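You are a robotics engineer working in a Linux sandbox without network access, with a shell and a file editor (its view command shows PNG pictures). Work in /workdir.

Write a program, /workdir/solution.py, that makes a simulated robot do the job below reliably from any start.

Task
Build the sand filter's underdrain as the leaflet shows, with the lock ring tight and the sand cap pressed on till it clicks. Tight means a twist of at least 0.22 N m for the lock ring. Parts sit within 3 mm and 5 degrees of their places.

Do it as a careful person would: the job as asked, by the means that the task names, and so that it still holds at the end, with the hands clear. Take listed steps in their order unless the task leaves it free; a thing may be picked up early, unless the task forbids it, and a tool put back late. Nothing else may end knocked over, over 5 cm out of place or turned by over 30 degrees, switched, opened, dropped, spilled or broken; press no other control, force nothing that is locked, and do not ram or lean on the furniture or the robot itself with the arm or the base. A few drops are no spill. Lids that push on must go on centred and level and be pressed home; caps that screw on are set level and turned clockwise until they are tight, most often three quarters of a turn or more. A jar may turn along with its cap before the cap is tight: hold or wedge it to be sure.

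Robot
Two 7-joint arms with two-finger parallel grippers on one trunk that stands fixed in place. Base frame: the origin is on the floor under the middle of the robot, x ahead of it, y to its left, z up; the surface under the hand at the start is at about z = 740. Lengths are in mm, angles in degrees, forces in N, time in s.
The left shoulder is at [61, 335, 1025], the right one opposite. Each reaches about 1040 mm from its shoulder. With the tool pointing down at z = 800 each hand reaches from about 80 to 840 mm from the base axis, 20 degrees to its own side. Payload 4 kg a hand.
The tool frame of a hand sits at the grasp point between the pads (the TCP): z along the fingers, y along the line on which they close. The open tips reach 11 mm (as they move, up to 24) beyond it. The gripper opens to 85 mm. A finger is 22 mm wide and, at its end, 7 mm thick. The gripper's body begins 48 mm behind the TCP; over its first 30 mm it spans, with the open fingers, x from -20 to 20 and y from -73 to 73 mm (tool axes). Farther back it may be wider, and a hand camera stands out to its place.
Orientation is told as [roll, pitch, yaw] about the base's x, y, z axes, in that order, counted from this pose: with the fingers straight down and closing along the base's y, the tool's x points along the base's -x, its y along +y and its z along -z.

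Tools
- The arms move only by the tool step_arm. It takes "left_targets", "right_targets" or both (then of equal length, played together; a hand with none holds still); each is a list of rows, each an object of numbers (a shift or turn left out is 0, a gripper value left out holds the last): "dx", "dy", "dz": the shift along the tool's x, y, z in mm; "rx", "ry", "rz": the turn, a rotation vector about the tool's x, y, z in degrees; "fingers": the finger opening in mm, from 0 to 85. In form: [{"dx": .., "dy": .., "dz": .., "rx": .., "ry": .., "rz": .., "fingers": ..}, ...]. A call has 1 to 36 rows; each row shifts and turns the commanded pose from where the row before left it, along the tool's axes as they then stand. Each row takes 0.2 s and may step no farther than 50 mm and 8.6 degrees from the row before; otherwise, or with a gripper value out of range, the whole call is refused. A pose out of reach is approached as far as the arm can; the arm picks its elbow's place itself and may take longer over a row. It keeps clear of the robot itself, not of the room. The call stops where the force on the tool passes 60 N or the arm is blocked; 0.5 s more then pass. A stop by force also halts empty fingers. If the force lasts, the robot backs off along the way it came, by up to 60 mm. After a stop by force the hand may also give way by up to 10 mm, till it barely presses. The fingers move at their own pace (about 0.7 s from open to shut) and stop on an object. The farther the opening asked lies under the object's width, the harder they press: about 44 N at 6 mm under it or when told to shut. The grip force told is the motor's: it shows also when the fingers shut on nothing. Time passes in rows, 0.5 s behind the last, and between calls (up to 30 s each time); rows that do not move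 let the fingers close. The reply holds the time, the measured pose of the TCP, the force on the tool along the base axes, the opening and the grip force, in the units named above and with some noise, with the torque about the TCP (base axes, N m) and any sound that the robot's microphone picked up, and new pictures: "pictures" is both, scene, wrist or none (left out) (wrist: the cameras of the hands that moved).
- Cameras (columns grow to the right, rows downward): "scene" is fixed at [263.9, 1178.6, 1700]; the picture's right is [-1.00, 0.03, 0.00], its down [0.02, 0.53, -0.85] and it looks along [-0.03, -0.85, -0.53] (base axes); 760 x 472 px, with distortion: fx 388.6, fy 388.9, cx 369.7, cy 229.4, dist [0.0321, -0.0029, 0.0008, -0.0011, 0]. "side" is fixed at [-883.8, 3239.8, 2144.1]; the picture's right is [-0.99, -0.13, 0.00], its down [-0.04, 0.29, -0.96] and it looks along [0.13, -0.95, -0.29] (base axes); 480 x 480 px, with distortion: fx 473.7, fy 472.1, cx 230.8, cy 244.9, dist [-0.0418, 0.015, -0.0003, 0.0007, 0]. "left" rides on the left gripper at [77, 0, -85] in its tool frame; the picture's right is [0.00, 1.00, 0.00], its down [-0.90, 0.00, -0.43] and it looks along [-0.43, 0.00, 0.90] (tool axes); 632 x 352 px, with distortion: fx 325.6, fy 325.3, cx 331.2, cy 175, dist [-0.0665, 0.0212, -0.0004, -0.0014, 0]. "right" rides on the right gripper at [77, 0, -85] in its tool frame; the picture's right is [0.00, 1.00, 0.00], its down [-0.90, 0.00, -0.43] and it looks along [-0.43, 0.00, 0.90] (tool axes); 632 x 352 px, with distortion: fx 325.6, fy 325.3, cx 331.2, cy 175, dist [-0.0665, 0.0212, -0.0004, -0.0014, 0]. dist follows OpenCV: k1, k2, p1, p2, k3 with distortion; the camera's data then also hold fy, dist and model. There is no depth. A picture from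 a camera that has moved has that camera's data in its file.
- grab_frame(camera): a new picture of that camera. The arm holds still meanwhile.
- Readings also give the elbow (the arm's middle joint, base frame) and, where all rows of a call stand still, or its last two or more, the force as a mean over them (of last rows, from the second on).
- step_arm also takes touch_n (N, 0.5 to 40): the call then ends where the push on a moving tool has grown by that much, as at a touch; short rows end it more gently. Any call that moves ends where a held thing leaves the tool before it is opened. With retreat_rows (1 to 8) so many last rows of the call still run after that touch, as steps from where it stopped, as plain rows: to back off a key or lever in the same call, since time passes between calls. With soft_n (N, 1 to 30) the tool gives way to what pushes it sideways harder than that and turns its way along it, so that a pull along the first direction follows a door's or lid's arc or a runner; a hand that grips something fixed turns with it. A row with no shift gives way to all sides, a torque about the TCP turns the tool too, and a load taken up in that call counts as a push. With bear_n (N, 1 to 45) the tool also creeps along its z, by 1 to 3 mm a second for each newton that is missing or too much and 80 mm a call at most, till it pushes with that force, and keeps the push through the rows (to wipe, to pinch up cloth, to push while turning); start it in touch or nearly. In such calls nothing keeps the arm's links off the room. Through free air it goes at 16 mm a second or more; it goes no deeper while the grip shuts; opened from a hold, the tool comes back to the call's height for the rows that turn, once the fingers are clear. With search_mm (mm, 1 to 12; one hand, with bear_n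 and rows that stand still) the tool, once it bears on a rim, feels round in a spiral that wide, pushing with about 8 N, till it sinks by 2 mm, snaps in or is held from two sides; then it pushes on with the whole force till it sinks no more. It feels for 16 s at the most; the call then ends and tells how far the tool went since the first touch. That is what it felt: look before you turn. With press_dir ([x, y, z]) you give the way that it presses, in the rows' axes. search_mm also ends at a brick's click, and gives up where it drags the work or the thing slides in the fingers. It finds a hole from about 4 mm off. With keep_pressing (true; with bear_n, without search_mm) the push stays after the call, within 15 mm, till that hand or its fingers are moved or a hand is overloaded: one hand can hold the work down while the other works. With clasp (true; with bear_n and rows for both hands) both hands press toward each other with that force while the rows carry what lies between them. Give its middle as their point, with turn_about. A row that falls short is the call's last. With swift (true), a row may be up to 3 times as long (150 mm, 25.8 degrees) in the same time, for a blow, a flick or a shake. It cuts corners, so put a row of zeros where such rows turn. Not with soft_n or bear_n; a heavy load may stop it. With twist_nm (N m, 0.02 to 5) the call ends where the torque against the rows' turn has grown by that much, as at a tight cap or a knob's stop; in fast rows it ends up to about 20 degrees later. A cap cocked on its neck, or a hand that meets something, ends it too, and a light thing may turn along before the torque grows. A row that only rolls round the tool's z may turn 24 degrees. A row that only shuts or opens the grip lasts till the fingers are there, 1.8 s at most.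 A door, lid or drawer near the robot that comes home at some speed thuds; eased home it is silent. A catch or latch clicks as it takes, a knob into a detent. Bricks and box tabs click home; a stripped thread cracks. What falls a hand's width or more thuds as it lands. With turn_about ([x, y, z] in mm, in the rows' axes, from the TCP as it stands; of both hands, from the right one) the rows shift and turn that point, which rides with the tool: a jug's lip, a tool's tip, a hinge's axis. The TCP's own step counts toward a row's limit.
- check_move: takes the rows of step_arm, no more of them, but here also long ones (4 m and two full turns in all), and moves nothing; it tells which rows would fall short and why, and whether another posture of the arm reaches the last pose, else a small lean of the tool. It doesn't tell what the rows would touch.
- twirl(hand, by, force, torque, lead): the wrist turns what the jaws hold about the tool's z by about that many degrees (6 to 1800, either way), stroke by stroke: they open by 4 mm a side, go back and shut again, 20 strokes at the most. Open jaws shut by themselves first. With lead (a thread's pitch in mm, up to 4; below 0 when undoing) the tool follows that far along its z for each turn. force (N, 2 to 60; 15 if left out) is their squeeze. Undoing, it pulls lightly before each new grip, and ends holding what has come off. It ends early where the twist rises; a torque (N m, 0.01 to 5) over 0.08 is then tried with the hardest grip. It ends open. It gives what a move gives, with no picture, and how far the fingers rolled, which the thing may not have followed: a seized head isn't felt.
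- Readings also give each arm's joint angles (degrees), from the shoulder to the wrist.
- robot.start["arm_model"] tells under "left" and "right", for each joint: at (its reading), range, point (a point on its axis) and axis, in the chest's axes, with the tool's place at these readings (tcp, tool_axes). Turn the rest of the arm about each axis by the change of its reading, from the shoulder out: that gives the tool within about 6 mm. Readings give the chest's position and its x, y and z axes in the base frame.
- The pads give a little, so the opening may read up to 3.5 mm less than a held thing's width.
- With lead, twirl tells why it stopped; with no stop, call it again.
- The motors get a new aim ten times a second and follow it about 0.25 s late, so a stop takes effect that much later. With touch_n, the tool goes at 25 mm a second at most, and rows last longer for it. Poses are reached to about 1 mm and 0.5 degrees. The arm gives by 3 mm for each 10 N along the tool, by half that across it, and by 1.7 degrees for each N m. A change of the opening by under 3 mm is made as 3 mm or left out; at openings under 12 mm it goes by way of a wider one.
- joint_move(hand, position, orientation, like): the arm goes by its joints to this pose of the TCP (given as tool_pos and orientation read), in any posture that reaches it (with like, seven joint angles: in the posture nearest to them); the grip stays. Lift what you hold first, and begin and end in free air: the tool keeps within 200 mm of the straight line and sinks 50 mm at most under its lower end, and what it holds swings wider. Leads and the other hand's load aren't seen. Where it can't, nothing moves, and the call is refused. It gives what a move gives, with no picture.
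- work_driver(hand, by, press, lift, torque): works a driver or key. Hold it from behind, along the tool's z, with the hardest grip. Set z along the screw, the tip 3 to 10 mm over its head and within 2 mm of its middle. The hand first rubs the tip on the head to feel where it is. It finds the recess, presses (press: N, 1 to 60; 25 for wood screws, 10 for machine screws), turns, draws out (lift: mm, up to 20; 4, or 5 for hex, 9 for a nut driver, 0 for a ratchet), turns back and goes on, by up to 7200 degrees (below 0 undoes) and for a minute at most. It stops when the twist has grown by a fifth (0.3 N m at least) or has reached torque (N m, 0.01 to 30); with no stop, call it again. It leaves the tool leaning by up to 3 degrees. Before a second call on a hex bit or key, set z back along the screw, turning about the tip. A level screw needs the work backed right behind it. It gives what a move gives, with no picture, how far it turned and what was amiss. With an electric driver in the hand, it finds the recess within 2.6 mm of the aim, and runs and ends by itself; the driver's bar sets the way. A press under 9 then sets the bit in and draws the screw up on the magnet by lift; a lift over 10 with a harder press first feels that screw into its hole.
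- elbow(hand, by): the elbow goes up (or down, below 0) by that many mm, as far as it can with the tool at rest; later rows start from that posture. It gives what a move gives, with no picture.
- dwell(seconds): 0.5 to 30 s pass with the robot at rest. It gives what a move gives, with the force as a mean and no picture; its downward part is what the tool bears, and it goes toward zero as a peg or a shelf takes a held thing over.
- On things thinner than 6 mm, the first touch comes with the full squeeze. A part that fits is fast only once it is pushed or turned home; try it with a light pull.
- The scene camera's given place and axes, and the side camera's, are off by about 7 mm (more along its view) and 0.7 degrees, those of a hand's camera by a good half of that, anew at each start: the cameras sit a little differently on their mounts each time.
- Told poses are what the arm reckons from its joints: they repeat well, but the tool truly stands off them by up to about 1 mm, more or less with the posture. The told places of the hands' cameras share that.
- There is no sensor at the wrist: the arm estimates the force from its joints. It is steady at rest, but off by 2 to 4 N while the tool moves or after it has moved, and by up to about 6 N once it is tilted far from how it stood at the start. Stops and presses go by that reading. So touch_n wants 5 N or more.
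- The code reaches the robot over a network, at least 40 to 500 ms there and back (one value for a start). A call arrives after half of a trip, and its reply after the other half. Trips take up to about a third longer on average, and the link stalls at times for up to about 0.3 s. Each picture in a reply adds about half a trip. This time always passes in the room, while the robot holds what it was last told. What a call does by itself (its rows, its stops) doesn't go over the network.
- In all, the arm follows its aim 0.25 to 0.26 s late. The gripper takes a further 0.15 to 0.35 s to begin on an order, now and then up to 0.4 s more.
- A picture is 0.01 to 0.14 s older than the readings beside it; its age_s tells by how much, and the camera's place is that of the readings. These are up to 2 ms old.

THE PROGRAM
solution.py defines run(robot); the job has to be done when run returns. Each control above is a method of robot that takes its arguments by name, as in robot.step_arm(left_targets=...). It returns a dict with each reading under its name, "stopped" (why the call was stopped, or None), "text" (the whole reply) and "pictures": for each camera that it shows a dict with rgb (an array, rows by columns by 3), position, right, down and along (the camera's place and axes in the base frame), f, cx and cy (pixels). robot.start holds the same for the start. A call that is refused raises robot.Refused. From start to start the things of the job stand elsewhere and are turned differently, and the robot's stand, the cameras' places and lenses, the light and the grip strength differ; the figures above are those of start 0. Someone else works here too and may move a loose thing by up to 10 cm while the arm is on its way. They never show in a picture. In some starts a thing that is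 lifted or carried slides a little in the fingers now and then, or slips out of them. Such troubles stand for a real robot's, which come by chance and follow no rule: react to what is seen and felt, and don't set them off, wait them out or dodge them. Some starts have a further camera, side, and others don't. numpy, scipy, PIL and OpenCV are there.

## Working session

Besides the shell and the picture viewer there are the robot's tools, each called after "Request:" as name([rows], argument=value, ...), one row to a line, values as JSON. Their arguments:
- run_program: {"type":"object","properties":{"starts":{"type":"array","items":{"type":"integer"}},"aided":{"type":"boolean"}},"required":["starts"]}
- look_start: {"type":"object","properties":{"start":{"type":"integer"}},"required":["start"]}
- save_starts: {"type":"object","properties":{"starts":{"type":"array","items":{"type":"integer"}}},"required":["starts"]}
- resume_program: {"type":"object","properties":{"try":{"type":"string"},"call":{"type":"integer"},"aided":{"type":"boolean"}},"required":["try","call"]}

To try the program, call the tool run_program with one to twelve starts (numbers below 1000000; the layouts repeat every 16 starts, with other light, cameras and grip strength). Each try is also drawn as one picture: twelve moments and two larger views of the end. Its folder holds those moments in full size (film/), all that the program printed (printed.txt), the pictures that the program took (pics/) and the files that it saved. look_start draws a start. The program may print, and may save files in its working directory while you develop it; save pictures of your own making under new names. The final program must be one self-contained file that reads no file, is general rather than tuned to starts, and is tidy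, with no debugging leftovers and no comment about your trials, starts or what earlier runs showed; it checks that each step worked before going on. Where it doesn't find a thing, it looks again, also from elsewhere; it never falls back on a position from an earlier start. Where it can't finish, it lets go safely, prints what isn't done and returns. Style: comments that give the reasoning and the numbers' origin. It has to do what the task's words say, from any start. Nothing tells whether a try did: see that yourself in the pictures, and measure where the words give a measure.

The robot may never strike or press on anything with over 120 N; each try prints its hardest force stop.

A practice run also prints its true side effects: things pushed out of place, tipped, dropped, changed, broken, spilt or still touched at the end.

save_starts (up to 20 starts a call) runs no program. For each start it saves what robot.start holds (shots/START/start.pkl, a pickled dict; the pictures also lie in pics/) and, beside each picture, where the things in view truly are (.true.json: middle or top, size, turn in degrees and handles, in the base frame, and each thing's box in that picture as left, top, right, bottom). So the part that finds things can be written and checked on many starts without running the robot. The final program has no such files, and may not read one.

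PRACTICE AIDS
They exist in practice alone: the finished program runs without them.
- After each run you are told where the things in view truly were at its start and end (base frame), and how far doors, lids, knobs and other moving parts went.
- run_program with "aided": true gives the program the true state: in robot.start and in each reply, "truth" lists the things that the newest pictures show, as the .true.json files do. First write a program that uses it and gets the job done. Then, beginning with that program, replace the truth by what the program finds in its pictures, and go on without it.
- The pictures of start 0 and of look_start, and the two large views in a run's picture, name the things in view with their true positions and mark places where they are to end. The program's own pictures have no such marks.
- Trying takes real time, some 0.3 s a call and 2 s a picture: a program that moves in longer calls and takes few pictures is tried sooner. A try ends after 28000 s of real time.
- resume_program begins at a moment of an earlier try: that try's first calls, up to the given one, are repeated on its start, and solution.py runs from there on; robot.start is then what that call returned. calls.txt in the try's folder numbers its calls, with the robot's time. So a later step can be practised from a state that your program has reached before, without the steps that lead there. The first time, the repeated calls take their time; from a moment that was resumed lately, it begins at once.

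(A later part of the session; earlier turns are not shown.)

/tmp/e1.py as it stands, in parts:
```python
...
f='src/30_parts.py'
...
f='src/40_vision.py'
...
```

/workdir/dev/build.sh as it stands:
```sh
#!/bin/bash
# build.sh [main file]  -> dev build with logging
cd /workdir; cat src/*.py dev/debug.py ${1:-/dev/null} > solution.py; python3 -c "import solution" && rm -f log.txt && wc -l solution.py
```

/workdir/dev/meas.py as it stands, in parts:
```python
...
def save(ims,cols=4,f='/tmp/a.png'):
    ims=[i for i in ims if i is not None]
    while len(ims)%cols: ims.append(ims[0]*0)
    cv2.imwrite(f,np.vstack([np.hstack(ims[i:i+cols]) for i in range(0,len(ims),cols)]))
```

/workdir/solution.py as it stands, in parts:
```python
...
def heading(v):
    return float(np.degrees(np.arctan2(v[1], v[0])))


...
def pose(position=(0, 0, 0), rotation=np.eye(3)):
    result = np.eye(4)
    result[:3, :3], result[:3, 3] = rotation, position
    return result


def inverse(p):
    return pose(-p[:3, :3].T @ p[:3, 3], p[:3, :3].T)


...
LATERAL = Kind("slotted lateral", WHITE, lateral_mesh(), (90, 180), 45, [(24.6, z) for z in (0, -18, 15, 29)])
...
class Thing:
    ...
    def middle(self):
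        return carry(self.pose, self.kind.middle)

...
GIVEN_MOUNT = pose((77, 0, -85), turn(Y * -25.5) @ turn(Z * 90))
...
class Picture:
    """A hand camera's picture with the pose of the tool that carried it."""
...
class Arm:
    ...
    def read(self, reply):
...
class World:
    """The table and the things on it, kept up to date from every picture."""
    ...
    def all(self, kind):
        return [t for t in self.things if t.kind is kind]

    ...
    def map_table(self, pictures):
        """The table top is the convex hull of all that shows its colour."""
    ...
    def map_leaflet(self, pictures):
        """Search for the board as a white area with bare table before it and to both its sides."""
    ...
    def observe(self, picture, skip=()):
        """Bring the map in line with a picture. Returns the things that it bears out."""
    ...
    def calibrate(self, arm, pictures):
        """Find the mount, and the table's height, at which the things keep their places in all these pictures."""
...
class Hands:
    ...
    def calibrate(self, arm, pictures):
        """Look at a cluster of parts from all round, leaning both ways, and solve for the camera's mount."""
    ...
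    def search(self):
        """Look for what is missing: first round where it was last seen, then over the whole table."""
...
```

View /tmp/a.png

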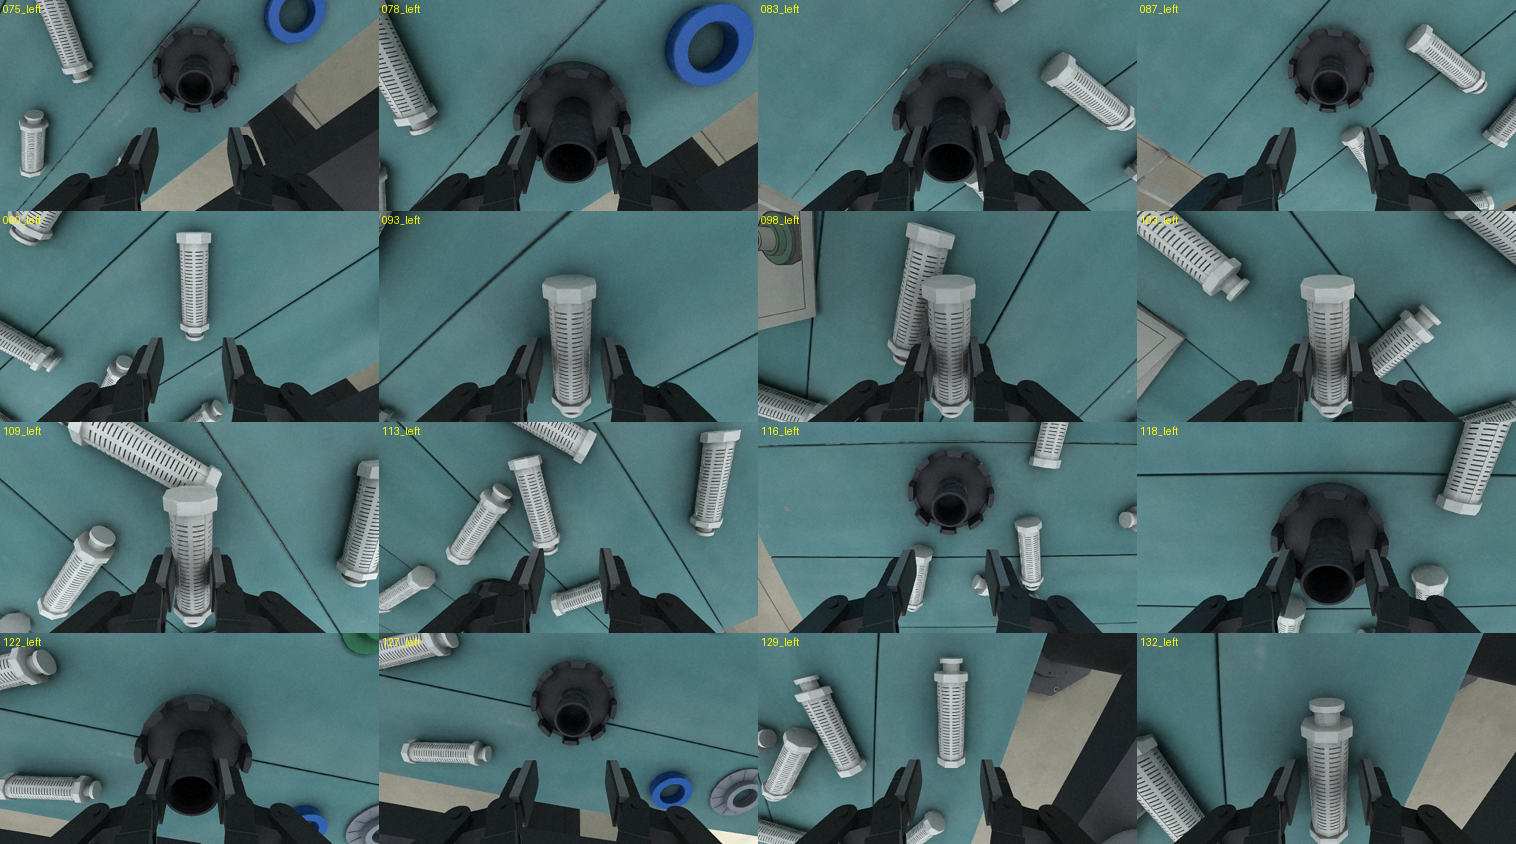

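View /tmp/b.png

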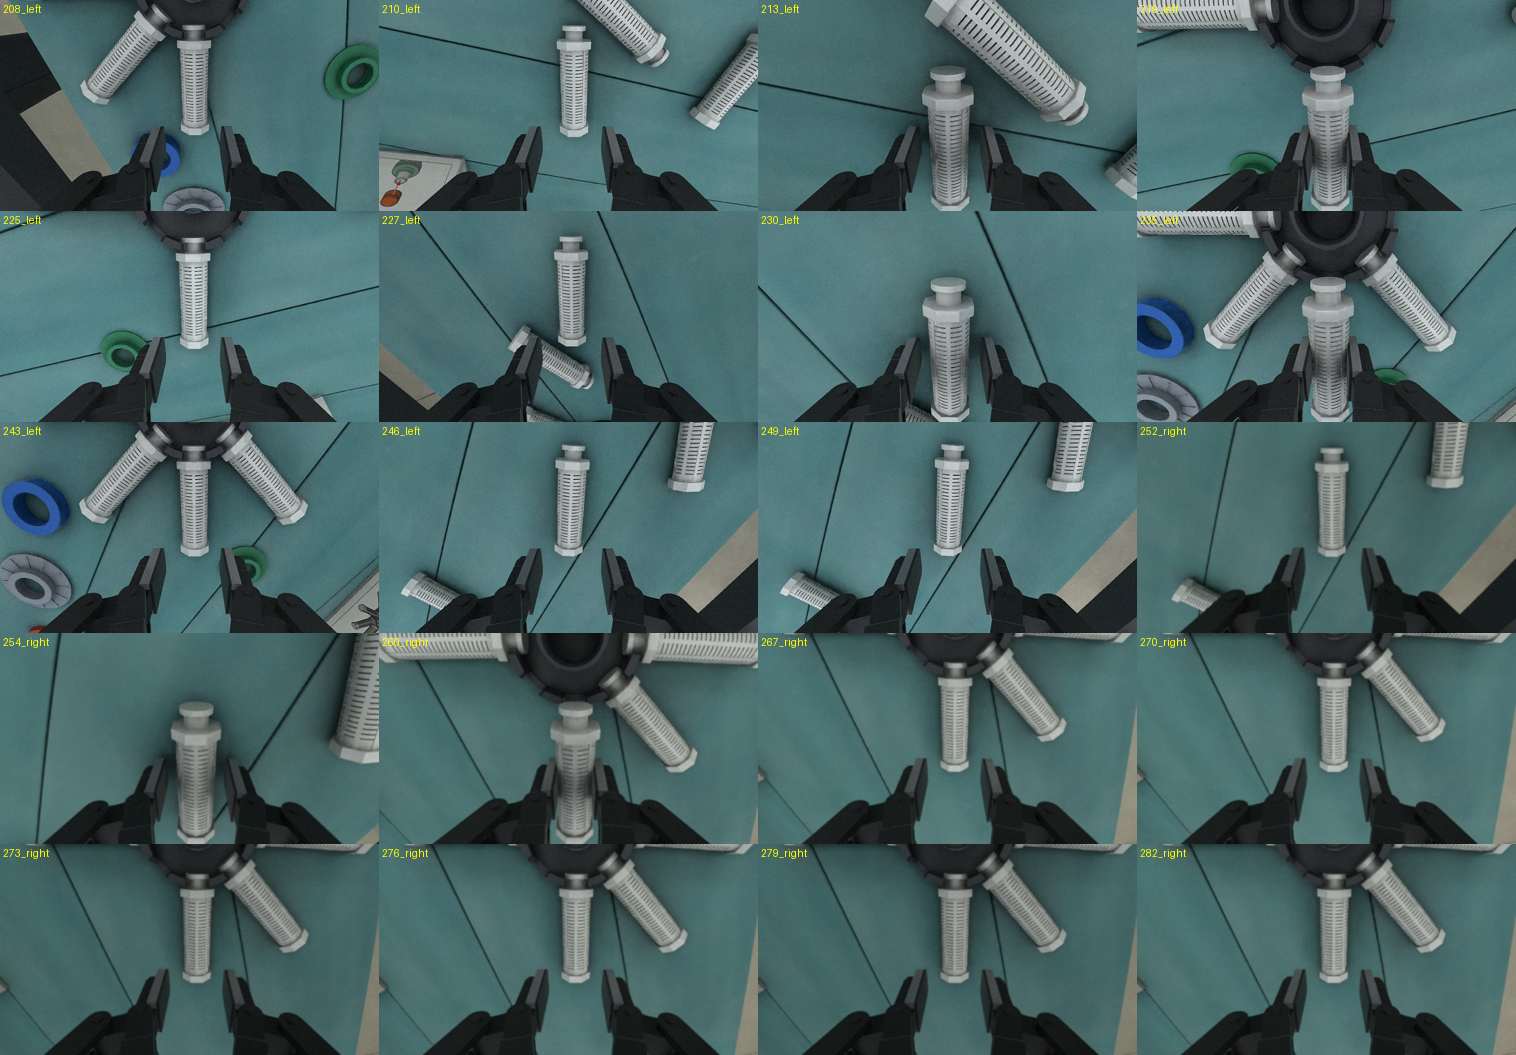

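```bash
cd /workdir && export OMP_NUM_THREADS=1 OPENBLAS_NUM_THREADS=1; dev/build.sh; cat src/40_vision.py | sed -n 150,416p
```

```text
2449 solution.py
        span = 0.5 + 0.5 * length[use] / 0.05 / self.scale(carry(at, kind.middle))
        return Edges(points, gain, offset, weight, span, contour, contour.sum() / total)


Edges = namedtuple("Edges", "points gain offset weight span contour share")
# support: the part of the contour in view that lies on an edge; share: the part that is in view.
Fit = namedtuple("Fit", "pose support share")


def best_fit(fits):
    return max(fits, key=lambda fit: fit.support)


def cut(image, corner, shape, fill=0):
    """A window of an image that may reach over its border."""
    shift = np.array([[1, 0, -corner[0]], [0, 1, -corner[1]]], float)
    return cv2.warpAffine(image, shift, (int(shape[1]), int(shape[0])), flags=cv2.INTER_NEAREST, borderValue=fill)


def distance_to_line(point, start, ends):
    rays = ends - start
    along = np.clip(rays @ (point - start) / np.sum(rays * rays, 1), 0, 1)
    return np.linalg.norm(start + along[:, None] * rays - point, axis=1)


def motion_gain(edges, frame):
    """Pixels of edge shift for each mm along and each degree about the axes of a frame."""
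    gain, arm = edges.gain @ frame[:3, :3], carry(inverse(frame), edges.points)
    return np.hstack([gain, np.radians(np.cross(arm, gain))])


def moved(p, frame, motion):
    return frame @ pose(motion[:3], turn(motion[3:])) @ inverse(frame) @ p


def robust(edges, reach):
    """Weights that let stray edges count little."""
    return edges.weight * edges.span * np.where(edges.contour, 1.0, 0.5) / (1 + (edges.offset / (0.3 * reach)) ** 2)


# How far a fit may move a thing, as shifts and turns; 0 holds it.
ON_TABLE = (20, 20, 0, 0, 0, 20)
FREE = (10, 10, 10, 10, 10, 10)
PROPPED = (6, 6, 1.5, 5, 5, 5)                  # one picture tells little of the height
WIDE = (5, 4, 3, 2, 1.5, 1.5)                   # pixels searched in each round of a fit from a rough start


def refine(pictures, kind, at, freedom=ON_TABLE, axes=np.eye(3), others=(), reaches=(4, 3, 2, 1.5, 1.5)):
    """Move a thing until its edges lie on the pictures' edges."""
    freedom, total = np.array(freedom, float), np.zeros(6)
    if not kind.period:                         # a round thing's turn about its axis doesn't show
        freedom[3:] *= np.abs(at[:3, 2] @ axes) < 0.97
    for reach in reaches:
        frame = pose(carry(at, kind.middle), axes)
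        found = [picture.edges(kind, at, reach, others) for picture in pictures]
        gain = np.vstack([motion_gain(e, frame) for e in found]) * freedom
        offset = np.concatenate([e.offset for e in found])
        # Neighbouring edge points err together, so each counts as a fifth of a measurement.
        weight = np.concatenate([robust(e, reach) for e in found]) * 0.2
        step = np.linalg.solve(gain.T @ (gain * weight[:, None]) + np.eye(6), gain.T @ (weight * offset) - total)
        total += step
        at = moved(at, frame, step * freedom)
    return judge(pictures, kind, at, others)


def judge(pictures, kind, at, others=()):
    """How well the pictures bear out this pose. An edge counts within 1 px or 0.5 mm."""
    hits, count, share = 0.0, 0, 0.0
    for picture in pictures:
        e = picture.edges(kind, at, max(1.0, 0.5 * picture.scale(carry(at, kind.middle))) + 1, others)
        near = np.abs(e.offset) < np.maximum(1.0, 0.5 * picture.scale(e.points))
        hits += np.sum(np.minimum(2 * e.weight, 1) * e.span * e.contour * near)
        count += np.sum(e.span * e.contour)
        share = max(share, e.share)
    return Fit(at, hits / max(count, 1), share)


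def evidence(picture, kind, taken=None):
    """What each pixel says for a thing covering it: its colour is for it, bare table against it."""
    votes = np.full(10, -0.3, np.float32)
    votes[TEAL], votes[HIDDEN] = -1, 0
    if kind.colour in (WHITE, GREY):
        votes[[WHITE, GREY, BLACK]] = 0.3, 0.3, 0       # these two hues lie close, and slots look black
    votes[kind.colour] = 1
    votes = votes[picture.classes]
    if kind is BASKET:                                  # the table shows between its slats
        votes = cv2.morphologyEx(votes, cv2.MORPH_CLOSE, np.ones((11, 11)))
    if taken is not None:
        votes[taken] = np.minimum(votes[taken], -0.1).clip(-0.3)
    return votes


def slide(picture, kind, at, votes, window, normal=Z):
    """Shift a pose by up to window mm, square to normal, to where its silhouette gets the most votes."""
    middle = carry(at, kind.middle)
    mask, corner = picture.stencil(kind, at)
    pad = int(min(window * picture.scale(middle), 150)) + 1
    sums = cv2.matchTemplate(cut(votes, corner - pad, np.add(mask.shape, 2 * pad)), mask.astype(np.float32), cv2.TM_CCORR)
    v, u = np.indices(sums.shape) - pad
    best = np.argmax(sums - 0.02 * np.hypot(u, v))      # ties go to the smaller shift
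    pixel = picture.project(middle[None]) + [u.flat[best], v.flat[best]]
    return sums.flat[best], shifted(at, picture.on_plane(pixel, middle, normal)[0] - middle)


def coverage(picture, kind, at, votes):
    """The votes under a silhouette: their sum, and their mean over what is in view."""
    under = picture.silhouette(kind, at) & (picture.classes != HIDDEN)
    total = float(votes[under].sum())
    return total, total / max(under.sum(), 1)


def refind(pictures, kind, at, window, freedom=ON_TABLE, others=()):
    """Fit a thing that may lie up to window mm off this pose. Its silhouette changes with its place, so it is slid twice."""
    picture = max(pictures, key=lambda p: p.edges(kind, at, 1).share)
    votes = evidence(picture, kind)
    for reach in (window, 4):
        at = slide(picture, kind, at, votes, reach)[1]
    return refine(pictures, kind, at, freedom, others=others)


def refine_around(pictures, kind, at, freedom=ON_TABLE, others=()):
    """Fit a thing that is seen close up. From over 1.5 mm off, a fit may take the inner edge of a thin
    wall for the outer one, so it starts from nine places 2 mm apart, and the best one is taken further."""
    def fit_from(start):
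        return refine(pictures, kind, start, freedom, others=others, reaches=(5, 3, 2, 1.5, 1.5))

    best = best_fit(fit_from(shifted(at, X * x + Y * y)) for x, y in product((0, -2, 2), repeat=2))
    return fit_from(best.pose)


def right_way_round(pictures, fit, freedom, others):
    """This fit of a lateral, or a better one end for end. Its two octagons fit both ways, and only the knob tells."""
    turned = fit.pose @ pose(Z * 11.6, turn(X * 180))       # this shift lays the octagons on one another
    fits = [fit, refine(pictures, LATERAL, turned, freedom, others=others),
            refind(pictures, LATERAL, turned, 12, freedom, others)]
    votes = [np.mean([coverage(p, LATERAL, f.pose, evidence(p, LATERAL))[1] for p in pictures]) for f in fits]
    return fits[np.argmax([f.support + vote for f, vote in zip(fits, votes)])]


def explain(picture, kinds, blob, taken, table, others=()):
    """The kind and resting pose that best account for a patch of colour: (merit, kind, fit) or None."""
    v, u = np.nonzero(blob)
    inner = np.argmin((u - u.mean()) ** 2 + (v - v.mean()) ** 2)
    pixel = (u.mean(), v.mean()) if len(kinds) == 1 else (u[inner], v[inner])
    trials = []
    for kind in kinds:
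        votes = evidence(picture, kind, taken)
        for tilt in kind.tilts:
            lift = carry(kind.resting(np.zeros(3), tilt, 0), kind.middle)[2]
            place = picture.on_plane(pixel, Z * (table + lift))[0] - Z * lift
            if np.dot(place - picture.eye, picture.camera[:3, 2]) < 60 + lift:
                continue
            if tilt % 180:
                yaws = range(0, 360, 12 if kind.size > 45 else 30)
            else:
                yaws = range(0, max(kind.period, 1), 9)
            tried = [slide(picture, kind, kind.resting(place, tilt, yaw), votes, kind.size) for yaw in yaws]
            tried.sort(key=lambda t: -t[0])
            # The silhouette's shape changes with its place, so the best ones are slid once more.
            trials += [(*slide(picture, kind, at, votes, 8), kind, tilt, votes) for _, at in tried[:3]]
    trials.sort(key=lambda t: -t[0])
    best = None
    for total, at, kind, tilt, votes in trials[:7]:
        if total < max(0.6 * trials[0][0], 30):
            break
        fit = refine([picture], kind, at, others=others)
        total, mean = coverage(picture, kind, fit.pose, votes)
        merit = total * fit.support * (1.0 if tilt == kind.tilts[0] else 0.85)
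        if mean > 0.35 and fit.support > 0.55 and fit.share > 0.3 and (best is None or merit > best[0]):
            best = merit, kind, fit
    return best


def blobs(picture, colours, taken, table):
    """Unexplained patches of these colours, largest first. Plank joints and fringes are too thin to count."""
    mask = (np.isin(picture.classes, colours) & ~taken).astype(np.uint8)
    _, labels, stats, centres = cv2.connectedComponentsWithStats(cv2.morphologyEx(mask, cv2.MORPH_OPEN, np.ones((3, 3))))
    for i in np.argsort(-stats[1:, cv2.CC_STAT_AREA]) + 1:
        place = picture.on_plane(centres[i], Z * table)[0]
        if stats[i, cv2.CC_STAT_AREA] > max(40, 150 * picture.scale(place) ** 2):      # 150 mm2: a quarter of the cap
            yield labels == i


def grow(mask, pixels):
    return cv2.dilate(mask.astype(np.uint8), np.ones((2 * pixels + 1, 2 * pixels + 1))) > 0


def detect(picture, kinds, taken, table, others=()):
    """Things of these kinds that rest on the table outside the taken pixels: a list of (kind, fit)."""
    found, taken, others = [], taken.copy(), list(others)
    for colours in ((RED,), (ORANGE,), (YELLOW,), (GREEN,), (BLUE,), (BLACK,), (WHITE, GREY)):
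        matching = [kind for kind in kinds if kind.colour in colours]
        failed = np.zeros_like(taken)
        for _ in range(14 if matching else 0):
            blob = next(blobs(picture, colours, taken | failed, table), None)
            if blob is None:
                break
            best = explain(picture, matching, blob, taken, table, others)
            outline = None if best is None else grow(picture.silhouette(best[1], best[2].pose), 2)
            if best is None or not (outline & blob).any():
                failed |= blob
            if best is not None:
                found.append(best[1:])
                others.append(Thing(best[1], best[2].pose))
                taken |= outline
    return found


def hues(kind):
    return (WHITE, GREY) if kind.colour in (WHITE, GREY) else (kind.colour,)


def sightings(pictures, kind, takens, table):
    """Points where patches of the kind's colour in these pictures lie on one another's rays, likeliest first."""
    masks = [cv2.GaussianBlur((np.isin(p.classes, hues(kind)) & ~taken).astype(np.float32), (0, 0), 9)
             for p, taken in zip(pictures, takens)]
    found = []
    for picture, taken in zip(pictures, takens):
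        for blob in islice(blobs(picture, hues(kind), taken, table), 3):
            pixel = np.mean(np.nonzero(blob), 1)[::-1]
            ray = np.vstack([picture.on_plane(pixel, Z * (table + height)) for height in range(5, 230, 5)])
            votes = sum(cv2.remap(mask, p.project(ray)[None].astype(np.float32), None, cv2.INTER_LINEAR)[0]
                        for p, mask in zip(pictures, masks))
            found.append((votes.max(), ray[votes.argmax()]))
    return [point for _, point in sorted(found, key=lambda f: -f[0])]


def look_alikes(pictures, kind, fit, others):
    """Fits that this one may be mistaken for: end over end, or slid along where its edges have caught on slots."""
    changes = product((180, 0), (0, -4, 4, -8, 8)) if fit.support < 0.85 else [(180, 0)]
    starts = (fit.pose @ pose(kind.middle + Z * along, turn(X * over)) @ pose(-kind.middle) for over, along in changes)
    fits = [refine(pictures, kind, start, FREE, others=others, reaches=WIDE) for start in starts]
    return [f for f in fits if Thing(kind, f.pose).tilt < max(kind.tilts) + 45]


def fit_anyhow(pictures, kind, point, takens, others):
    """Fits of a thing near a point, with its axis any way, in pictures from different sides."""
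    votes = [evidence(picture, kind, taken) for picture, taken in zip(pictures, takens)]
    step, trials = 12 if kind.size > 45 else 20, []
    for tilt in np.linspace(0, max(kind.tilts), max(kind.tilts) // step + 1):
        for yaw in np.linspace(0, 360, int(360 / step * np.sin(np.radians(tilt))) + 1, endpoint=False):
            axes = turn(Z * yaw) @ turn(Y * tilt)
            at = pose(point - axes @ kind.middle, axes)
            totals, slid = zip(*(slide(p, kind, at, v, kind.size) for p, v in zip(pictures, votes)))
            # Each picture puts the middle on a ray; it is taken to lie where the rays come nearest.
            middles = [carry(s, kind.middle) for s in slid]
            across = [np.eye(3) - np.outer(r, r) for r in (unit(m - p.eye) for m, p in zip(middles, pictures))]
            shift = np.linalg.solve(sum(across) + 0.01 * np.eye(3), sum(a @ (m - point) for a, m in zip(across, middles)))
            trials.append((sum(totals), shifted(at, shift)))
    poses = [at for _, at in sorted(trials, key=lambda t: -t[0])[:40]]
    poses.sort(key=lambda at: -sum(coverage(p, kind, at, v)[0] for p, v in zip(pictures, votes)))
    fits = [refine(pictures, kind, at, FREE, others=others, reaches=WIDE) for at in poses[:8]]
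    for _ in range(2):
        fits += look_alikes(pictures, kind, best_fit(fits), others)
    return [f for f in fits
            if f.share > 0.35 and np.mean([coverage(p, kind, f.pose, v)[1] for p, v in zip(pictures, votes)]) > 0.1]


def off_table(picture):
    """Pixels beyond the table top, which is convex: floor and pool are no parts."""
    teal = cv2.morphologyEx((picture.classes == TEAL).astype(np.uint8), cv2.MORPH_OPEN, np.ones((7, 7)))
    top = np.zeros_like(teal)
    if teal.any():
        cv2.fillConvexPoly(top, cv2.convexHull(cv2.findNonZero(teal)), 1)
    return top == 0
```

Request:
run_program(starts=[434])

```text
start 434: the program ran to its end; ended at 712 s after 432 calls; force stops 0; side effects: none; picture: runs/073_start434/film.png
truly, at the start (base frame, mm): filter hub middle [398.0, -19.0, 772.0], turned -73.0 degrees; slotted lateral middle [368.0, 168.0, 754.0], turned 101.0 degrees; slotted lateral middle [654.0, 84.0, 754.0], turned -84.0 degrees; slotted lateral middle [598.0, 242.0, 754.0], turned 12.0 degrees; slotted lateral middle [759.0, 240.0, 754.0], turned 175.0 degrees; slotted lateral middle [385.0, 352.0, 754.0], turned -120.0 degrees; slotted lateral middle [484.0, 207.0, 754.0], turned 112.0 degrees; slotted lateral middle [521.0, 47.0, 754.0], turned -38.0 degrees; slotted lateral middle [559.0, 391.0, 754.0], turned -13.0 degrees; hub cover middle [383.0, -241.0, 747.0], turned 144.0 degrees; sealing ring middle [413.0, -351.0, 744.0], turned -166.0 degrees; standpipe middle [492.0, -429.0, 827.0], turned 51.0 degrees; diffuser basket middle [524.0, -324.0, 756.0], turned 33.0 degrees; diffuser shield middle [594.0, -90.0, 746.0], turned -23.0 degrees; lock ring middle [370.0, -129.0, 748.0], turned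 91.0 degrees; sand cap middle [558.0, -463.0, 751.0], turned -127.0 degrees
truly, at the end (base frame, mm): filter hub middle [461.0, 33.0, 772.0], turned -86.0 degrees; slotted lateral middle [455.0, 116.0, 754.0], turned 94.0 degrees; slotted lateral middle [406.0, -31.0, 754.0], turned -131.0 degrees; slotted lateral middle [524.0, -23.0, 754.0], turned -41.0 degrees; slotted lateral middle [398.0, 87.0, 754.0], turned 139.0 degrees; slotted lateral middle [378.0, 26.0, 754.0], turned -176.0 degrees; slotted lateral middle [516.0, 95.0, 754.0], turned 49.0 degrees; slotted lateral middle [467.0, -52.0, 754.0], turned -86.0 degrees; slotted lateral middle [545.0, 38.0, 754.0], turned 4.0 degrees; hub cover middle [461.0, 33.0, 771.0], turned 137.0 degrees; standpipe middle [461.0, 33.0, 861.0], turned 106.0 degrees; diffuser basket middle [461.0, 33.0, 905.0], turned 73.0 degrees; diffuser shield middle [461.0, 33.0, 927.0], turned -3.0 degrees; lock ring middle [461.0, 33.0, 794.0], turned -149.0 degrees; pipe holder middle [630.0, -385.0, 753.0], turned -90.0 degrees
Setback: the slotted lateral isn't between the fingers
The lock ring holds a twist of 0.36 N m.
The underdrain is built.
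```

```bash
cd /workdir && cat runs/072_start434/pics/005_left.json; sed -n 1,150p src/40_vision.py; sed -n 1,110p src/50_arm.py; ls dev
```

```text
{"position": [411.9, 59.5, 1172.9], "right": [0.0015, 1.0, 0.0029], "down": [0.8332, -0.003, 0.5531], "along": [0.5531, 0.0016, -0.8332], "f": 325.6, "cx": 331.2, "cy": 175.0, "fy": 325.3, "dist": [-0.0665, 0.0212, -0.0004, -0.0014, 0], "model": "radial", "age_s": 0.044}# ---------------------------------------------------------------------------
# Seeing. Only the hand cameras are used: the fixed ones may stand metres away.
# ---------------------------------------------------------------------------

# The hand camera's given place and axes (right, down, along) in the tool frame.
GIVEN_MOUNT = pose((77, 0, -85), turn(Y * -25.5) @ turn(Z * 90))


def tip_reach(opening):
    """How far the finger tips stand beyond the TCP: they swing on links 57 long (11 open, 24 shut)."""
    return np.sqrt(57.1 ** 2 - (opening / 2 - 4.9) ** 2) - 32.5


def finger_blocks(opening):
    """Corners of the convex blocks of both fingers that show in the hand's picture."""
    tip, y = tip_reach(opening), opening / 2
    blocks = [[(11, y, tip), (11, y + 7, tip), (11, y, tip - 38), (11, y + 7, tip - 38)],
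              [(8, y + 7, tip - 6), (8, y + 13, tip - 6), (8, y + 7, tip - 38), (8, y + 15, tip - 38)],
              [(17, y + 1, tip - 37), (17, y + 14, tip - 37), (12, y + 34, tip - 45), (12, y + 45, -55), (20, y / 2, -55)]]
    return [np.array([(front * x, side * y, z) for x, y, z in block for front in (-1, 1)])
            for block in blocks for side in (-1, 1)]


def colour_classes(rgb):
    """Each pixel's colour class, and the table's brightness.

    Light and colour cast differ, so colours are taken as log ratios to the teal table's.
    Each limit lies about midway between the two classes that it parts."""
    log = np.log(cv2.GaussianBlur(rgb, (0, 0), 0.9) + 6)
    red, blue, bright = log[..., 0] - log[..., 1], log[..., 2] - log[..., 1], log[..., 1]
    table = (red < -0.17) & (red > -0.55) & (np.abs(blue) < 0.14) & (bright > 4.1)
    base = (-0.36, -0.02, 4.75)
    if table.sum() > 3000:
        base = np.median(red[table]), np.median(blue[table]), np.percentile(bright[table], 60)
    red, blue, bright = red - base[0], blue - base[1], bright - base[2]
    classes = np.select(
        [(red < -0.3) & (bright > 0.15), blue > 0.25, (blue < -0.13) & (red < 0.03), (blue < -0.35) & (blue < -1.15 * red),
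         (red > 0.55) & (blue < -0.4 * red), red > 0.6, (bright < -0.62) & (red > 0.12), bright < -1.05,
         (red > 0.18) & (blue > 0.022), red > 0.18],
        [HIDDEN, BLUE, GREEN, YELLOW, ORANGE, RED, BLACK, BLACK, GREY, WHITE], TEAL)      # the first is pool water
    return classes.astype(np.uint8), float(np.exp(base[2]))


class Picture:
    """A hand camera's picture with the pose of the tool that carried it."""

    def __init__(self, data, tool, opening, mount):
        self.data = data #D
        self.tool = tool
        self.lens = np.array([[data["f"], 0, data["cx"]], [0, data.get("fy", data["f"]), data["cy"]], [0, 0, 1]])
        self.dist = np.array(data.get("dist", np.zeros(5)), float)
        rgb = np.asarray(data["rgb"], np.float32)
        self.classes, brightness = colour_classes(rgb)
        self.rgb = cv2.GaussianBlur(rgb, (0, 0), 0.6) * (120 / brightness)
        self.height, self.width = self.classes.shape
        self.mount_at(mount)
        fingers = np.zeros_like(self.classes)
        for block in finger_blocks(opening):
            cv2.fillConvexPoly(fingers, cv2.convexHull(self.project(carry(tool, block)).astype(np.int32)), 1)
        # 4 mm of mounting error shifts the fingers by 11 px until the mount has been measured.
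        margin = 27 if mount is GIVEN_MOUNT else 7
        self.classes[cv2.dilate(fingers, np.ones((margin, margin))) > 0] = HIDDEN

    def mount_at(self, mount):
        self.camera = self.tool @ mount
        self.eye = self.camera[:3, 3]

    def project(self, points):
        local = (points - self.eye) @ self.camera[:3, :3]
        # The lens formula holds inside the picture only, so what lies far outside is pinned there.
        x, y = np.clip(local[..., :2] / np.maximum(local[..., 2:], 1.0), -2, 2).T
        k1, k2, p1, p2, k3 = self.dist
        rr = x * x + y * y
        gain = 1 + rr * (k1 + rr * (k2 + rr * k3))
        bent = np.array([x * gain + 2 * p1 * x * y + p2 * (rr + 2 * x * x),
                         y * gain + p1 * (rr + 2 * y * y) + 2 * p2 * x * y]).T
        return bent * np.diag(self.lens)[:2] + self.lens[:2, 2]

    def on_plane(self, pixels, point, normal=Z):
        """Where the rays through these pixels meet a plane."""
        flat = cv2.undistortPoints(np.array(pixels, float).reshape(-1, 1, 2), self.lens, self.dist)[:, 0]
        rays = np.column_stack([flat, np.ones(len(flat))]) @ self.camera[:3, :3].T
        return self.eye + rays * (np.dot(point - self.eye, normal) / (rays @ normal))[:, None]

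    def class_at(self, pixels):
        u, v = np.round(pixels).astype(int).T
        inside = (u >= 2) & (v >= 2) & (u < self.width - 2) & (v < self.height - 2)
        return np.where(inside, self.classes[v * inside, u * inside], HIDDEN)

    def scale(self, point):
        """Pixels per mm at this point, or at each of these."""
        return self.lens[0, 0] / np.maximum((point - self.eye) @ self.camera[:3, 2], 30.0)

    def stencil(self, kind, at):
        """The thing's silhouette as a small mask, and that mask's upper left corner."""
        pixels = self.project(carry(at, kind.mesh.points))
        corner = np.floor(pixels.min(0)).astype(int)
        mask = np.zeros((np.ceil(pixels.max(0)).astype(int) - corner + 1)[::-1], np.uint8)
        faces = kind.mesh.faces[kind.mesh.facing(carry(inverse(at), self.eye))]
        for face in ((pixels - corner) * 16).astype(np.int32)[faces]:
            cv2.fillConvexPoly(mask, face, 1, shift=4)
        return mask, corner

    def silhouette(self, kind, at):
        mask, corner = self.stencil(kind, at)
        return cut(mask, -corner, (self.height, self.width)) > 0

    def may_show(self, thing):
        return bool((self.class_at(self.project(thing.cloud[::5])) != HIDDEN).any())

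    def edges(self, kind, at, reach, others=()):
        """Look for the thing's edges within reach pixels of where the pose puts them.

        For each edge point in view: the point, the pixels that it crosses its edge by per mm of shift, how far off
        the picture's edge lies, that edge's weight, how much edge the point stands for, and whether it is a contour."""
        eye = carry(inverse(at), self.eye)
        spacing = max(1.5, 3 / self.scale(carry(at, kind.middle)))
        points, along, contour = kind.mesh.outline(eye, spacing)
        use = ~kind.mesh.hides(eye, points)
        total = max(np.sum(contour & use), 1)
        points, along = carry(at, points), along @ at[:3, :3].T
        pixels = self.project(points)
        across = (self.project(points + 0.05 * along) - pixels) @ [[0, 1], [-1, 0]]
        length = np.maximum(np.linalg.norm(across, axis=1), 1e-9)
        across /= length[:, None]
        use &= self.class_at(pixels) != HIDDEN
        for other in others:
            near = use & (distance_to_line(other.middle, self.eye, points) < other.kind.size)
            if near.any():
                back = inverse(other.pose)
                use[near] = ~other.kind.mesh.hides(carry(back, self.eye), carry(back, points[near]), 1.5)
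        points, pixels, across, contour = points[use], pixels[use], across[use], contour[use]
        if not use.any():
            return Edges(points, points, *np.zeros((3, 0)), contour, 0.0)
        steps = np.arange(-reach - 1, reach + 1.1, 0.5)
        colours = 0
        for aside in (-1, 0, 1):                # three lines side by side, against the grain
            line = (pixels + aside * across @ [[0, 1], [-1, 0]])[:, None] + steps[:, None] * across[:, None]
            colours += cv2.remap(self.rgb, line.astype(np.float32), None, cv2.INTER_LINEAR,
                                 borderMode=cv2.BORDER_REPLICATE) / 3
        slope = np.linalg.norm(colours[:, 2:] - colours[:, :-2], axis=2)
        before, here, after, steps = slope[:, :-2], slope[:, 1:-1], slope[:, 2:], steps[2:-2]
        merit = np.minimum(here, 18) * np.exp(-(steps / reach) ** 2) * ((here > before) & (here >= after))
        best = np.arange(len(merit)), merit.argmax(1)
        bend = np.minimum(before[best] - 2 * here[best] + after[best], -1e-6)
        offset = steps[best[1]] + np.clip(0.25 * (before[best] - after[best]) / bend, -0.25, 0.25)
        # Grain alone makes slopes of up to 3 grey levels a pixel; a clear edge makes 10 or more.
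        weight = np.clip((here[best] - 3) / 7, 0, 1) * (merit[best] > 0)
        gain = np.column_stack([np.sum((self.project(points + 0.05 * e) - pixels) * across, 1) / 0.05 for e in (X, Y, Z)])
        span = 0.5 + 0.5 * length[use] / 0.05 / self.scale(carry(at, kind.middle))
# ---------------------------------------------------------------------------
# The arms.
# ---------------------------------------------------------------------------

# From the arm model: upper arm 421 and forearm 314 long, the wrist 310 behind the TCP.
UPPER_ARM, FOREARM, HAND = 421.0, 314.0, 310.0
# Shoulder-to-wrist distances that keep the elbow about 5 degrees off its stop and 25 off straight.
NEAREST, FARTHEST = 262.0, 718.0
# With the upper arm upright, the first and third joints share one axis and drift against
# each other till one meets its end. So on its ways it is kept leaning forward by this much.
LEAN = 12.0
TABLE = 740.0                                   # as the task gives it


class Setback(Exception):
    """A step didn't work; it may work when tried again."""


def hand_boxes(opening):
    """Boxes (low and high corner, tool frame) round pads, links, body, wrist, camera, plug and wrist housing."""
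    tip, y = tip_reach(opening), opening / 2
    links = min(y + 40, 74)
    return np.array([
        [(-11, y, tip - 38), (11, y + 13, tip)], [(-11, -y - 13, tip - 38), (11, -y, tip)],
        [(-20, -links, -95), (20, links, tip - 38)], [(-40, -40, -150), (40, 40, -80)],
        [(-48, -48, -HAND - 50), (48, 48, -150)], [(35, -17, -115), (97, 17, -78)],
        [(-60, -22, -120), (-35, 22, -80)], [(35, -48, -172), (84, 48, -128)]], float)


def box_cloud(boxes, spacing=20):
    """Points throughout these boxes, their corners among them."""
    grids = [np.meshgrid(*(np.linspace(a, b, int((b - a) / spacing) + 2) for a, b in box.T)) for box in boxes]
    return np.vstack([np.stack(grid, -1).reshape(-1, 3) for grid in grids])


def gap_to_boxes(boxes, points):
    if not len(points):
        return np.inf
    outside = np.maximum(np.maximum(boxes[:, None, 0] - points, points - boxes[:, None, 1]), 0)
    return float(np.sqrt(np.min(np.sum(outside * outside, 2))))


def lowest(boxes, p):
    """The height of the lowest corner of boxes that are given in the frame p."""
    return p[2, 3] + (boxes * p[2, :3]).min(1).sum(1).min()


def tool_axes(yaw, pitch=0.0, roll=0.0):
    """Tool pointing down, then leaning about its x (roll) and about its closing line (pitch)."""
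    return turn(Z * yaw) @ turn(X * roll) @ turn(Y * pitch) @ DOWN


def lean_and_yaw(rotation):
    """An orientation as a yaw and the turn vector that then leans the tool from straight down."""
    lean = swing(-Z, rotation[:, 2])
    return turn_vector(lean), heading(-(lean.T @ rotation)[:, 0])


def yaw_of(p):
    return lean_and_yaw(p[:3, :3])[1]


def backed(p, distance):
    return shifted(p, -distance * p[:3, 2])


def straight(start, end, step=45.0):
    """Poses along a straight line, within a row's limits."""
    change = inverse(start) @ end
    n = int(max(norm(change[:3, 3]) / step, norm(turn_vector(change[:3, :3])) / 8.4)) + 1
    return [blend(start, end, (i + 1) / n) for i in range(n)]


class Arm:
    """One arm with its gripper and camera."""

    def __init__(self, robot, side):
        self.robot, self.side = robot, side
        self.sign = 1 if side == "left" else -1
        self.shoulder = np.add(robot.start["chest position"], robot.start["arm_model"][side]["point"][1])
        self.mount, self.table = GIVEN_MOUNT, TABLE      # both are measured with this arm's camera
        self.held, self.grip = None, None       # the thing in the fingers, and its pose in the tool frame
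        self.pinched = 0.0                      # the opening at which they stopped on it
        self.bias = np.eye(4)                   # how far off that thing's pose a fit from so near lands
        self.sounds = []                        # what the microphone picked up in this arm's calls
        self.read(robot.start)
        self.aim = self.tool                    # rows count from the commanded pose, not the measured one

    def read(self, reply):
        self.reply = reply
        self.sounds += re.findall(r"heard[^\n]*", reply.get("text", ""))
        self.tool = pose(reply[self.side + "_tool_pos"], from_rpy(*reply[self.side + "_orientation"]))
        self.opening = reply[self.side + "_opening"]
        self.squeeze = reply[self.side + "_finger_force"]
        self.force = np.array(reply[self.side + "_force"]) #D
        self.joints = reply[self.side + "_joint angles"]
        self.elbow = np.array(reply[self.side + "_elbow"])
        if self.held is not None:
            self.held.pose = self.tool @ self.grip

    def call(self, control, **arguments):
        """A control that moves this arm in its own way."""
        self.read(getattr(self.robot, control)(hand=self.side, **arguments))
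        self.aim = self.tool
        return self.reply

    def follow(self, poses, fingers=None, **options):
        """Move through the poses, one a row. Returns why the arm stopped early, or None."""
        while poses:
            chunk, poses, rows = [self.aim] + poses[:36], poses[36:], []
base.py
build.sh
cal3r.npy
check.py
colstat.py
debug.py
drop.py
ed.py
final.sh
final_044.py.bak
final_065.py.bak
final_069.py.bak
final_072.py.bak
lastpics.py
lg.sh
lib.py
lint.py
m_a.py
m_astray.py
m_astray2.py
m_astray3.py
m_b.py
m_c.py
m_h.py
m_prep.py
m_s.py
m_s2.py
meas.py
meas1.py
meas2.py
mont.py
prof.py
rect.py
resume.sh
sheet.py
sheet2.py
t_detect.py
t_odd.py
t_plan.py
```

```bash
cd /workdir && export OMP_NUM_THREADS=1 OPENBLAS_NUM_THREADS=1; cp dev/final_072.py.bak solution.py; cat > dev/replay.py <<'EOF'
"""replay.py RUN : the prepare stage of a final run, offline from its pictures"""
import sys,glob,json,os,re
sys.path.insert(0,'/workdir')
import numpy as np, cv2
src=''.join(open(f).read() for f in sorted(glob.glob('/workdir/src/*.py')))
G={'log':lambda *a:None,'truth':lambda *a:None}
exec(compile(src,'src','exec'),G); globals().update(G)
np.set_printoptions(precision=2,suppress=True,linewidth=170)
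def load(f,mount=None,opening=85):
    d=json.load(open(f[:-4]+'.json')); d['rgb']=cv2.imread(f)[:,:,::-1]
    R=np.column_stack([d['right'],d['down'],d['along']]); u,_,vt=np.linalg.svd(R); R=u@vt
    tool=pose(d['position'],R)@inverse(GIVEN_MOUNT)
    p=Picture(d,tool,opening,GIVEN_MOUNT if mount is None else mount); p.name=os.path.basename(f)[:-4]; return p
class A:
    def __init__(s): s.mount=GIVEN_MOUNT; s.table=740
def show(w,tag,kinds=None):
    print(tag,' '.join('[%d,%d|%d%s]'%(*t.middle[:2],heading(t.axis),' D' if t.doubt else '') for t in w.all(LATERAL)))
def files(run): return [f for f in sorted(glob.glob('/workdir/runs/%s/pics/*.png'%run)) if re.search('left|right',f) and not os.path.basename(f).startswith('000')]
def prepare(run,verbose=True):
    fs=files(run); w=World(); arms={'left':A(),'right':A()}
    side=lambda f:'left' if 'left' in os.path.basename(f) else 'right'
    pics={'left':[load(f) for f in fs[:6]],'right':[load(f) for f in fs[6:12]]}
    ev=pics['left']+pics['right']; w.map_table(ev); w.map_leaflet(ev)
    for p in ev:
        w.observe(p)
        if verbose: show(w,p.name)
    k=12
    for s in ('left','right'):
        while True:
            n=0
            while side(fs[k])==s and n<6: pics[s].append(load(fs[k],arms[s].mount)); k+=1; n+=1
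            ok=w.calibrate(arms[s],pics[s])
            if verbose: print('calibrate',s,ok,len(pics[s]),w.table)
            if ok: break
    ev=pics['left'][:6]+pics['right'][:6]; w.border=None; w.map_table(ev); w.map_leaflet(ev)
    for s in ('left','right'):
        for p in pics[s]:
            w.observe(p)
            if verbose: show(w,p.name)
    return w,arms,fs[k:],pics
if __name__=='__main__':
    w,arms,rest,pics=prepare(sys.argv[1])
EOF
time python3 dev/replay.py 072_start434
```

```text
005_left [483,201|112] [520,44|-37] [558,384|-12] [596,236|12] [651,80|-83] [756,234|174]
008_left [484,204|112] [520,47|-37] [558,385|-12] [597,239|12] [651,82|-83] [756,234|174] [370,166|101] [386,347|-120]
010_left [484,204|112] [520,47|-37] [557,388|-13] [596,241|12] [651,82|-83] [755,240|174] [370,166|101] [386,349|-120]
012_left [484,204|112] [520,47|-37] [559,388|-12] [596,241|12] [651,82|-83] [758,240|174] [370,166|101] [386,349|-120]
015_left [485,210|112] [522,52|-37] [559,391|-12] [597,244|12] [651,82|-83] [758,240|174] [371,172|101] [387,353|-119]
017_left [485,210|112] [522,52|-37] [559,391|-12] [601,245|12] [656,89|-83] [761,244|174] [371,172|101] [387,353|-119]
023_right [490,199|111] [525,42|-38] [559,391|-12] [603,233|11] [655,76|-84] [762,229|174] [371,172|101] [387,353|-119]
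025_right [490,199|111] [525,42|-38] [559,391|-12] [603,233|11] [652,72|-84] [762,229|174] [371,172|101] [387,353|-119]
028_right [490,199|111] [525,42|-38] [559,391|-12] [603,233|11] [652,72|-84] [762,229|174] [371,172|101] [387,353|-119]
030_right [490,199|111] [525,42|-38] [559,391|-12] [603,233|11] [1013,-334|87] [762,229|174] [371,172|101] [387,353|-119]
033_right [485,200|111] [520,43|-38] [559,391|-12] [603,233|11] [1013,-334|87] [762,229|174] [371,164|100] [387,353|-119]
035_right [485,200|111] [520,43|-38] [559,391|-12] [603,233|11] [1013,-334|87] [762,229|174] [371,164|100] [387,353|-119]
calibrate left True 12 740.6893967826032
calibrate right True 12 741.141462044562
005_left [483,207|112] [520,48|-37] [557,391|-12] [597,242|12] [1013,-334|87] [758,241|175] [652,84|-83] [383,352|-119]
008_left [482,207|112] [519,48|-37] [557,391|-12] [596,242|12] [1013,-334|87] [367,169|101] [652,85|-83] [383,352|-120]
010_left [482,207|112] [757,241|175] [556,391|-12] [595,242|12] [1013,-334|87] [367,169|101] [652,85|-83] [383,352|-120]
012_left [482,207|112] [758,240|174] [557,390|-12] [595,242|12] [1013,-334|87] [367,169|101] [652,85|-83] [383,352|-120]
015_left [483,207|112] [758,240|174] [557,392|-12] [597,243|12] [1013,-334|87] [368,169|101] [520,48|-37] [384,353|-120]
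017_left [483,207|112] [758,240|174] [557,392|-12] [597,241|12] [1013,-334|87] [368,169|101] [653,84|-83] [384,353|-120]
040_left [483,207|112] [758,240|174] [557,392|-12] [596,242|12] [1013,-334|87] [520,48|-37] [653,84|-83] [384,353|-120]
042_left [483,206|112] [758,240|174] [558,390|-12] [596,241|12] [1013,-334|87] [519,47|-37] [652,84|-83] [384,353|-120]
045_left [482,206|112] [758,240|174] [558,390|-12] [595,241|12] [1013,-334|87] [519,47|-37] [652,84|-83] [384,353|-120]
047_left [483,206|112] [758,240|174] [367,168|100] [595,241|12] [1013,-334|87] [520,48|-37] [652,84|-83] [383,352|-120]
050_left [482,206|112] [758,240|174] [367,168|101] [595,241|12] [1013,-334|87] [520,48|-37] [652,84|-83] [383,352|-120]
052_left [482,207|112] [758,240|174] [366,168|101] [595,242|12] [1013,-334|87] [519,48|-37] [652,84|-83] [383,352|-120]
023_right [483,205|112] [760,239|174] [366,168|101] [598,240|12] [1013,-334|87] [520,45|-37] [653,83|-83] [383,352|-120]
025_right [483,205|112] [760,239|174] [366,168|101] [598,240|12] [1013,-334|87] [520,45|-37] [653,83|-83] [383,352|-120]
028_right [483,205|112] [760,239|174] [366,168|101] [598,240|12] [1013,-334|87] [520,45|-37] [653,83|-83] [383,352|-120]
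030_right [483,205|112] [760,239|174] [366,168|101] [598,240|12] [1013,-334|87] [520,45|-37] [653,83|-83] [383,352|-120]
033_right [483,205|112] [760,239|174] [368,167|101] [598,240|12] [1013,-334|87] [520,46|-37] [653,83|-83] [383,352|-120]
035_right [483,205|112] [760,239|174] [368,167|101] [598,240|12] [1013,-334|87] [520,46|-37] [653,83|-83] [383,352|-120]
056_right [483,205|112] [760,239|174] [368,167|101] [598,240|12] [1013,-334|87] [520,46|-37] [653,83|-83] [383,352|-120]
059_right [483,205|112] [760,239|174] [368,167|100] [598,240|12] [1013,-334|87] [520,46|-37] [653,83|-83] [383,352|-120]
061_right [483,205|112] [760,239|174] [368,167|100] [598,240|12] [1013,-334|87] [520,46|-37] [653,83|-83] [383,352|-120]
064_right [483,205|112] [760,239|174] [368,167|100] [598,240|12] [1013,-334|87] [520,46|-37] [653,83|-83] [383,352|-120]
066_right [483,205|112] [760,239|174] [368,167|100] [598,240|12] [1013,-334|87] [520,46|-37] [653,83|-83] [383,352|-120]
069_right [483,205|112] [760,239|174] [368,167|100] [598,240|12] [1013,-334|87] [520,46|-37] [653,83|-83] [383,352|-120]
real	0m25.728s
user	0m25.568s
sys	0m0.501s
```

```bash
cd /workdir && python3 -c "
from PIL import Image
a=Image.open('runs/072_start434/pics/030_right.png').convert('RGB').resize((1264,704)); a.save('/tmp/a.png')"
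```

```text
(no output)
```

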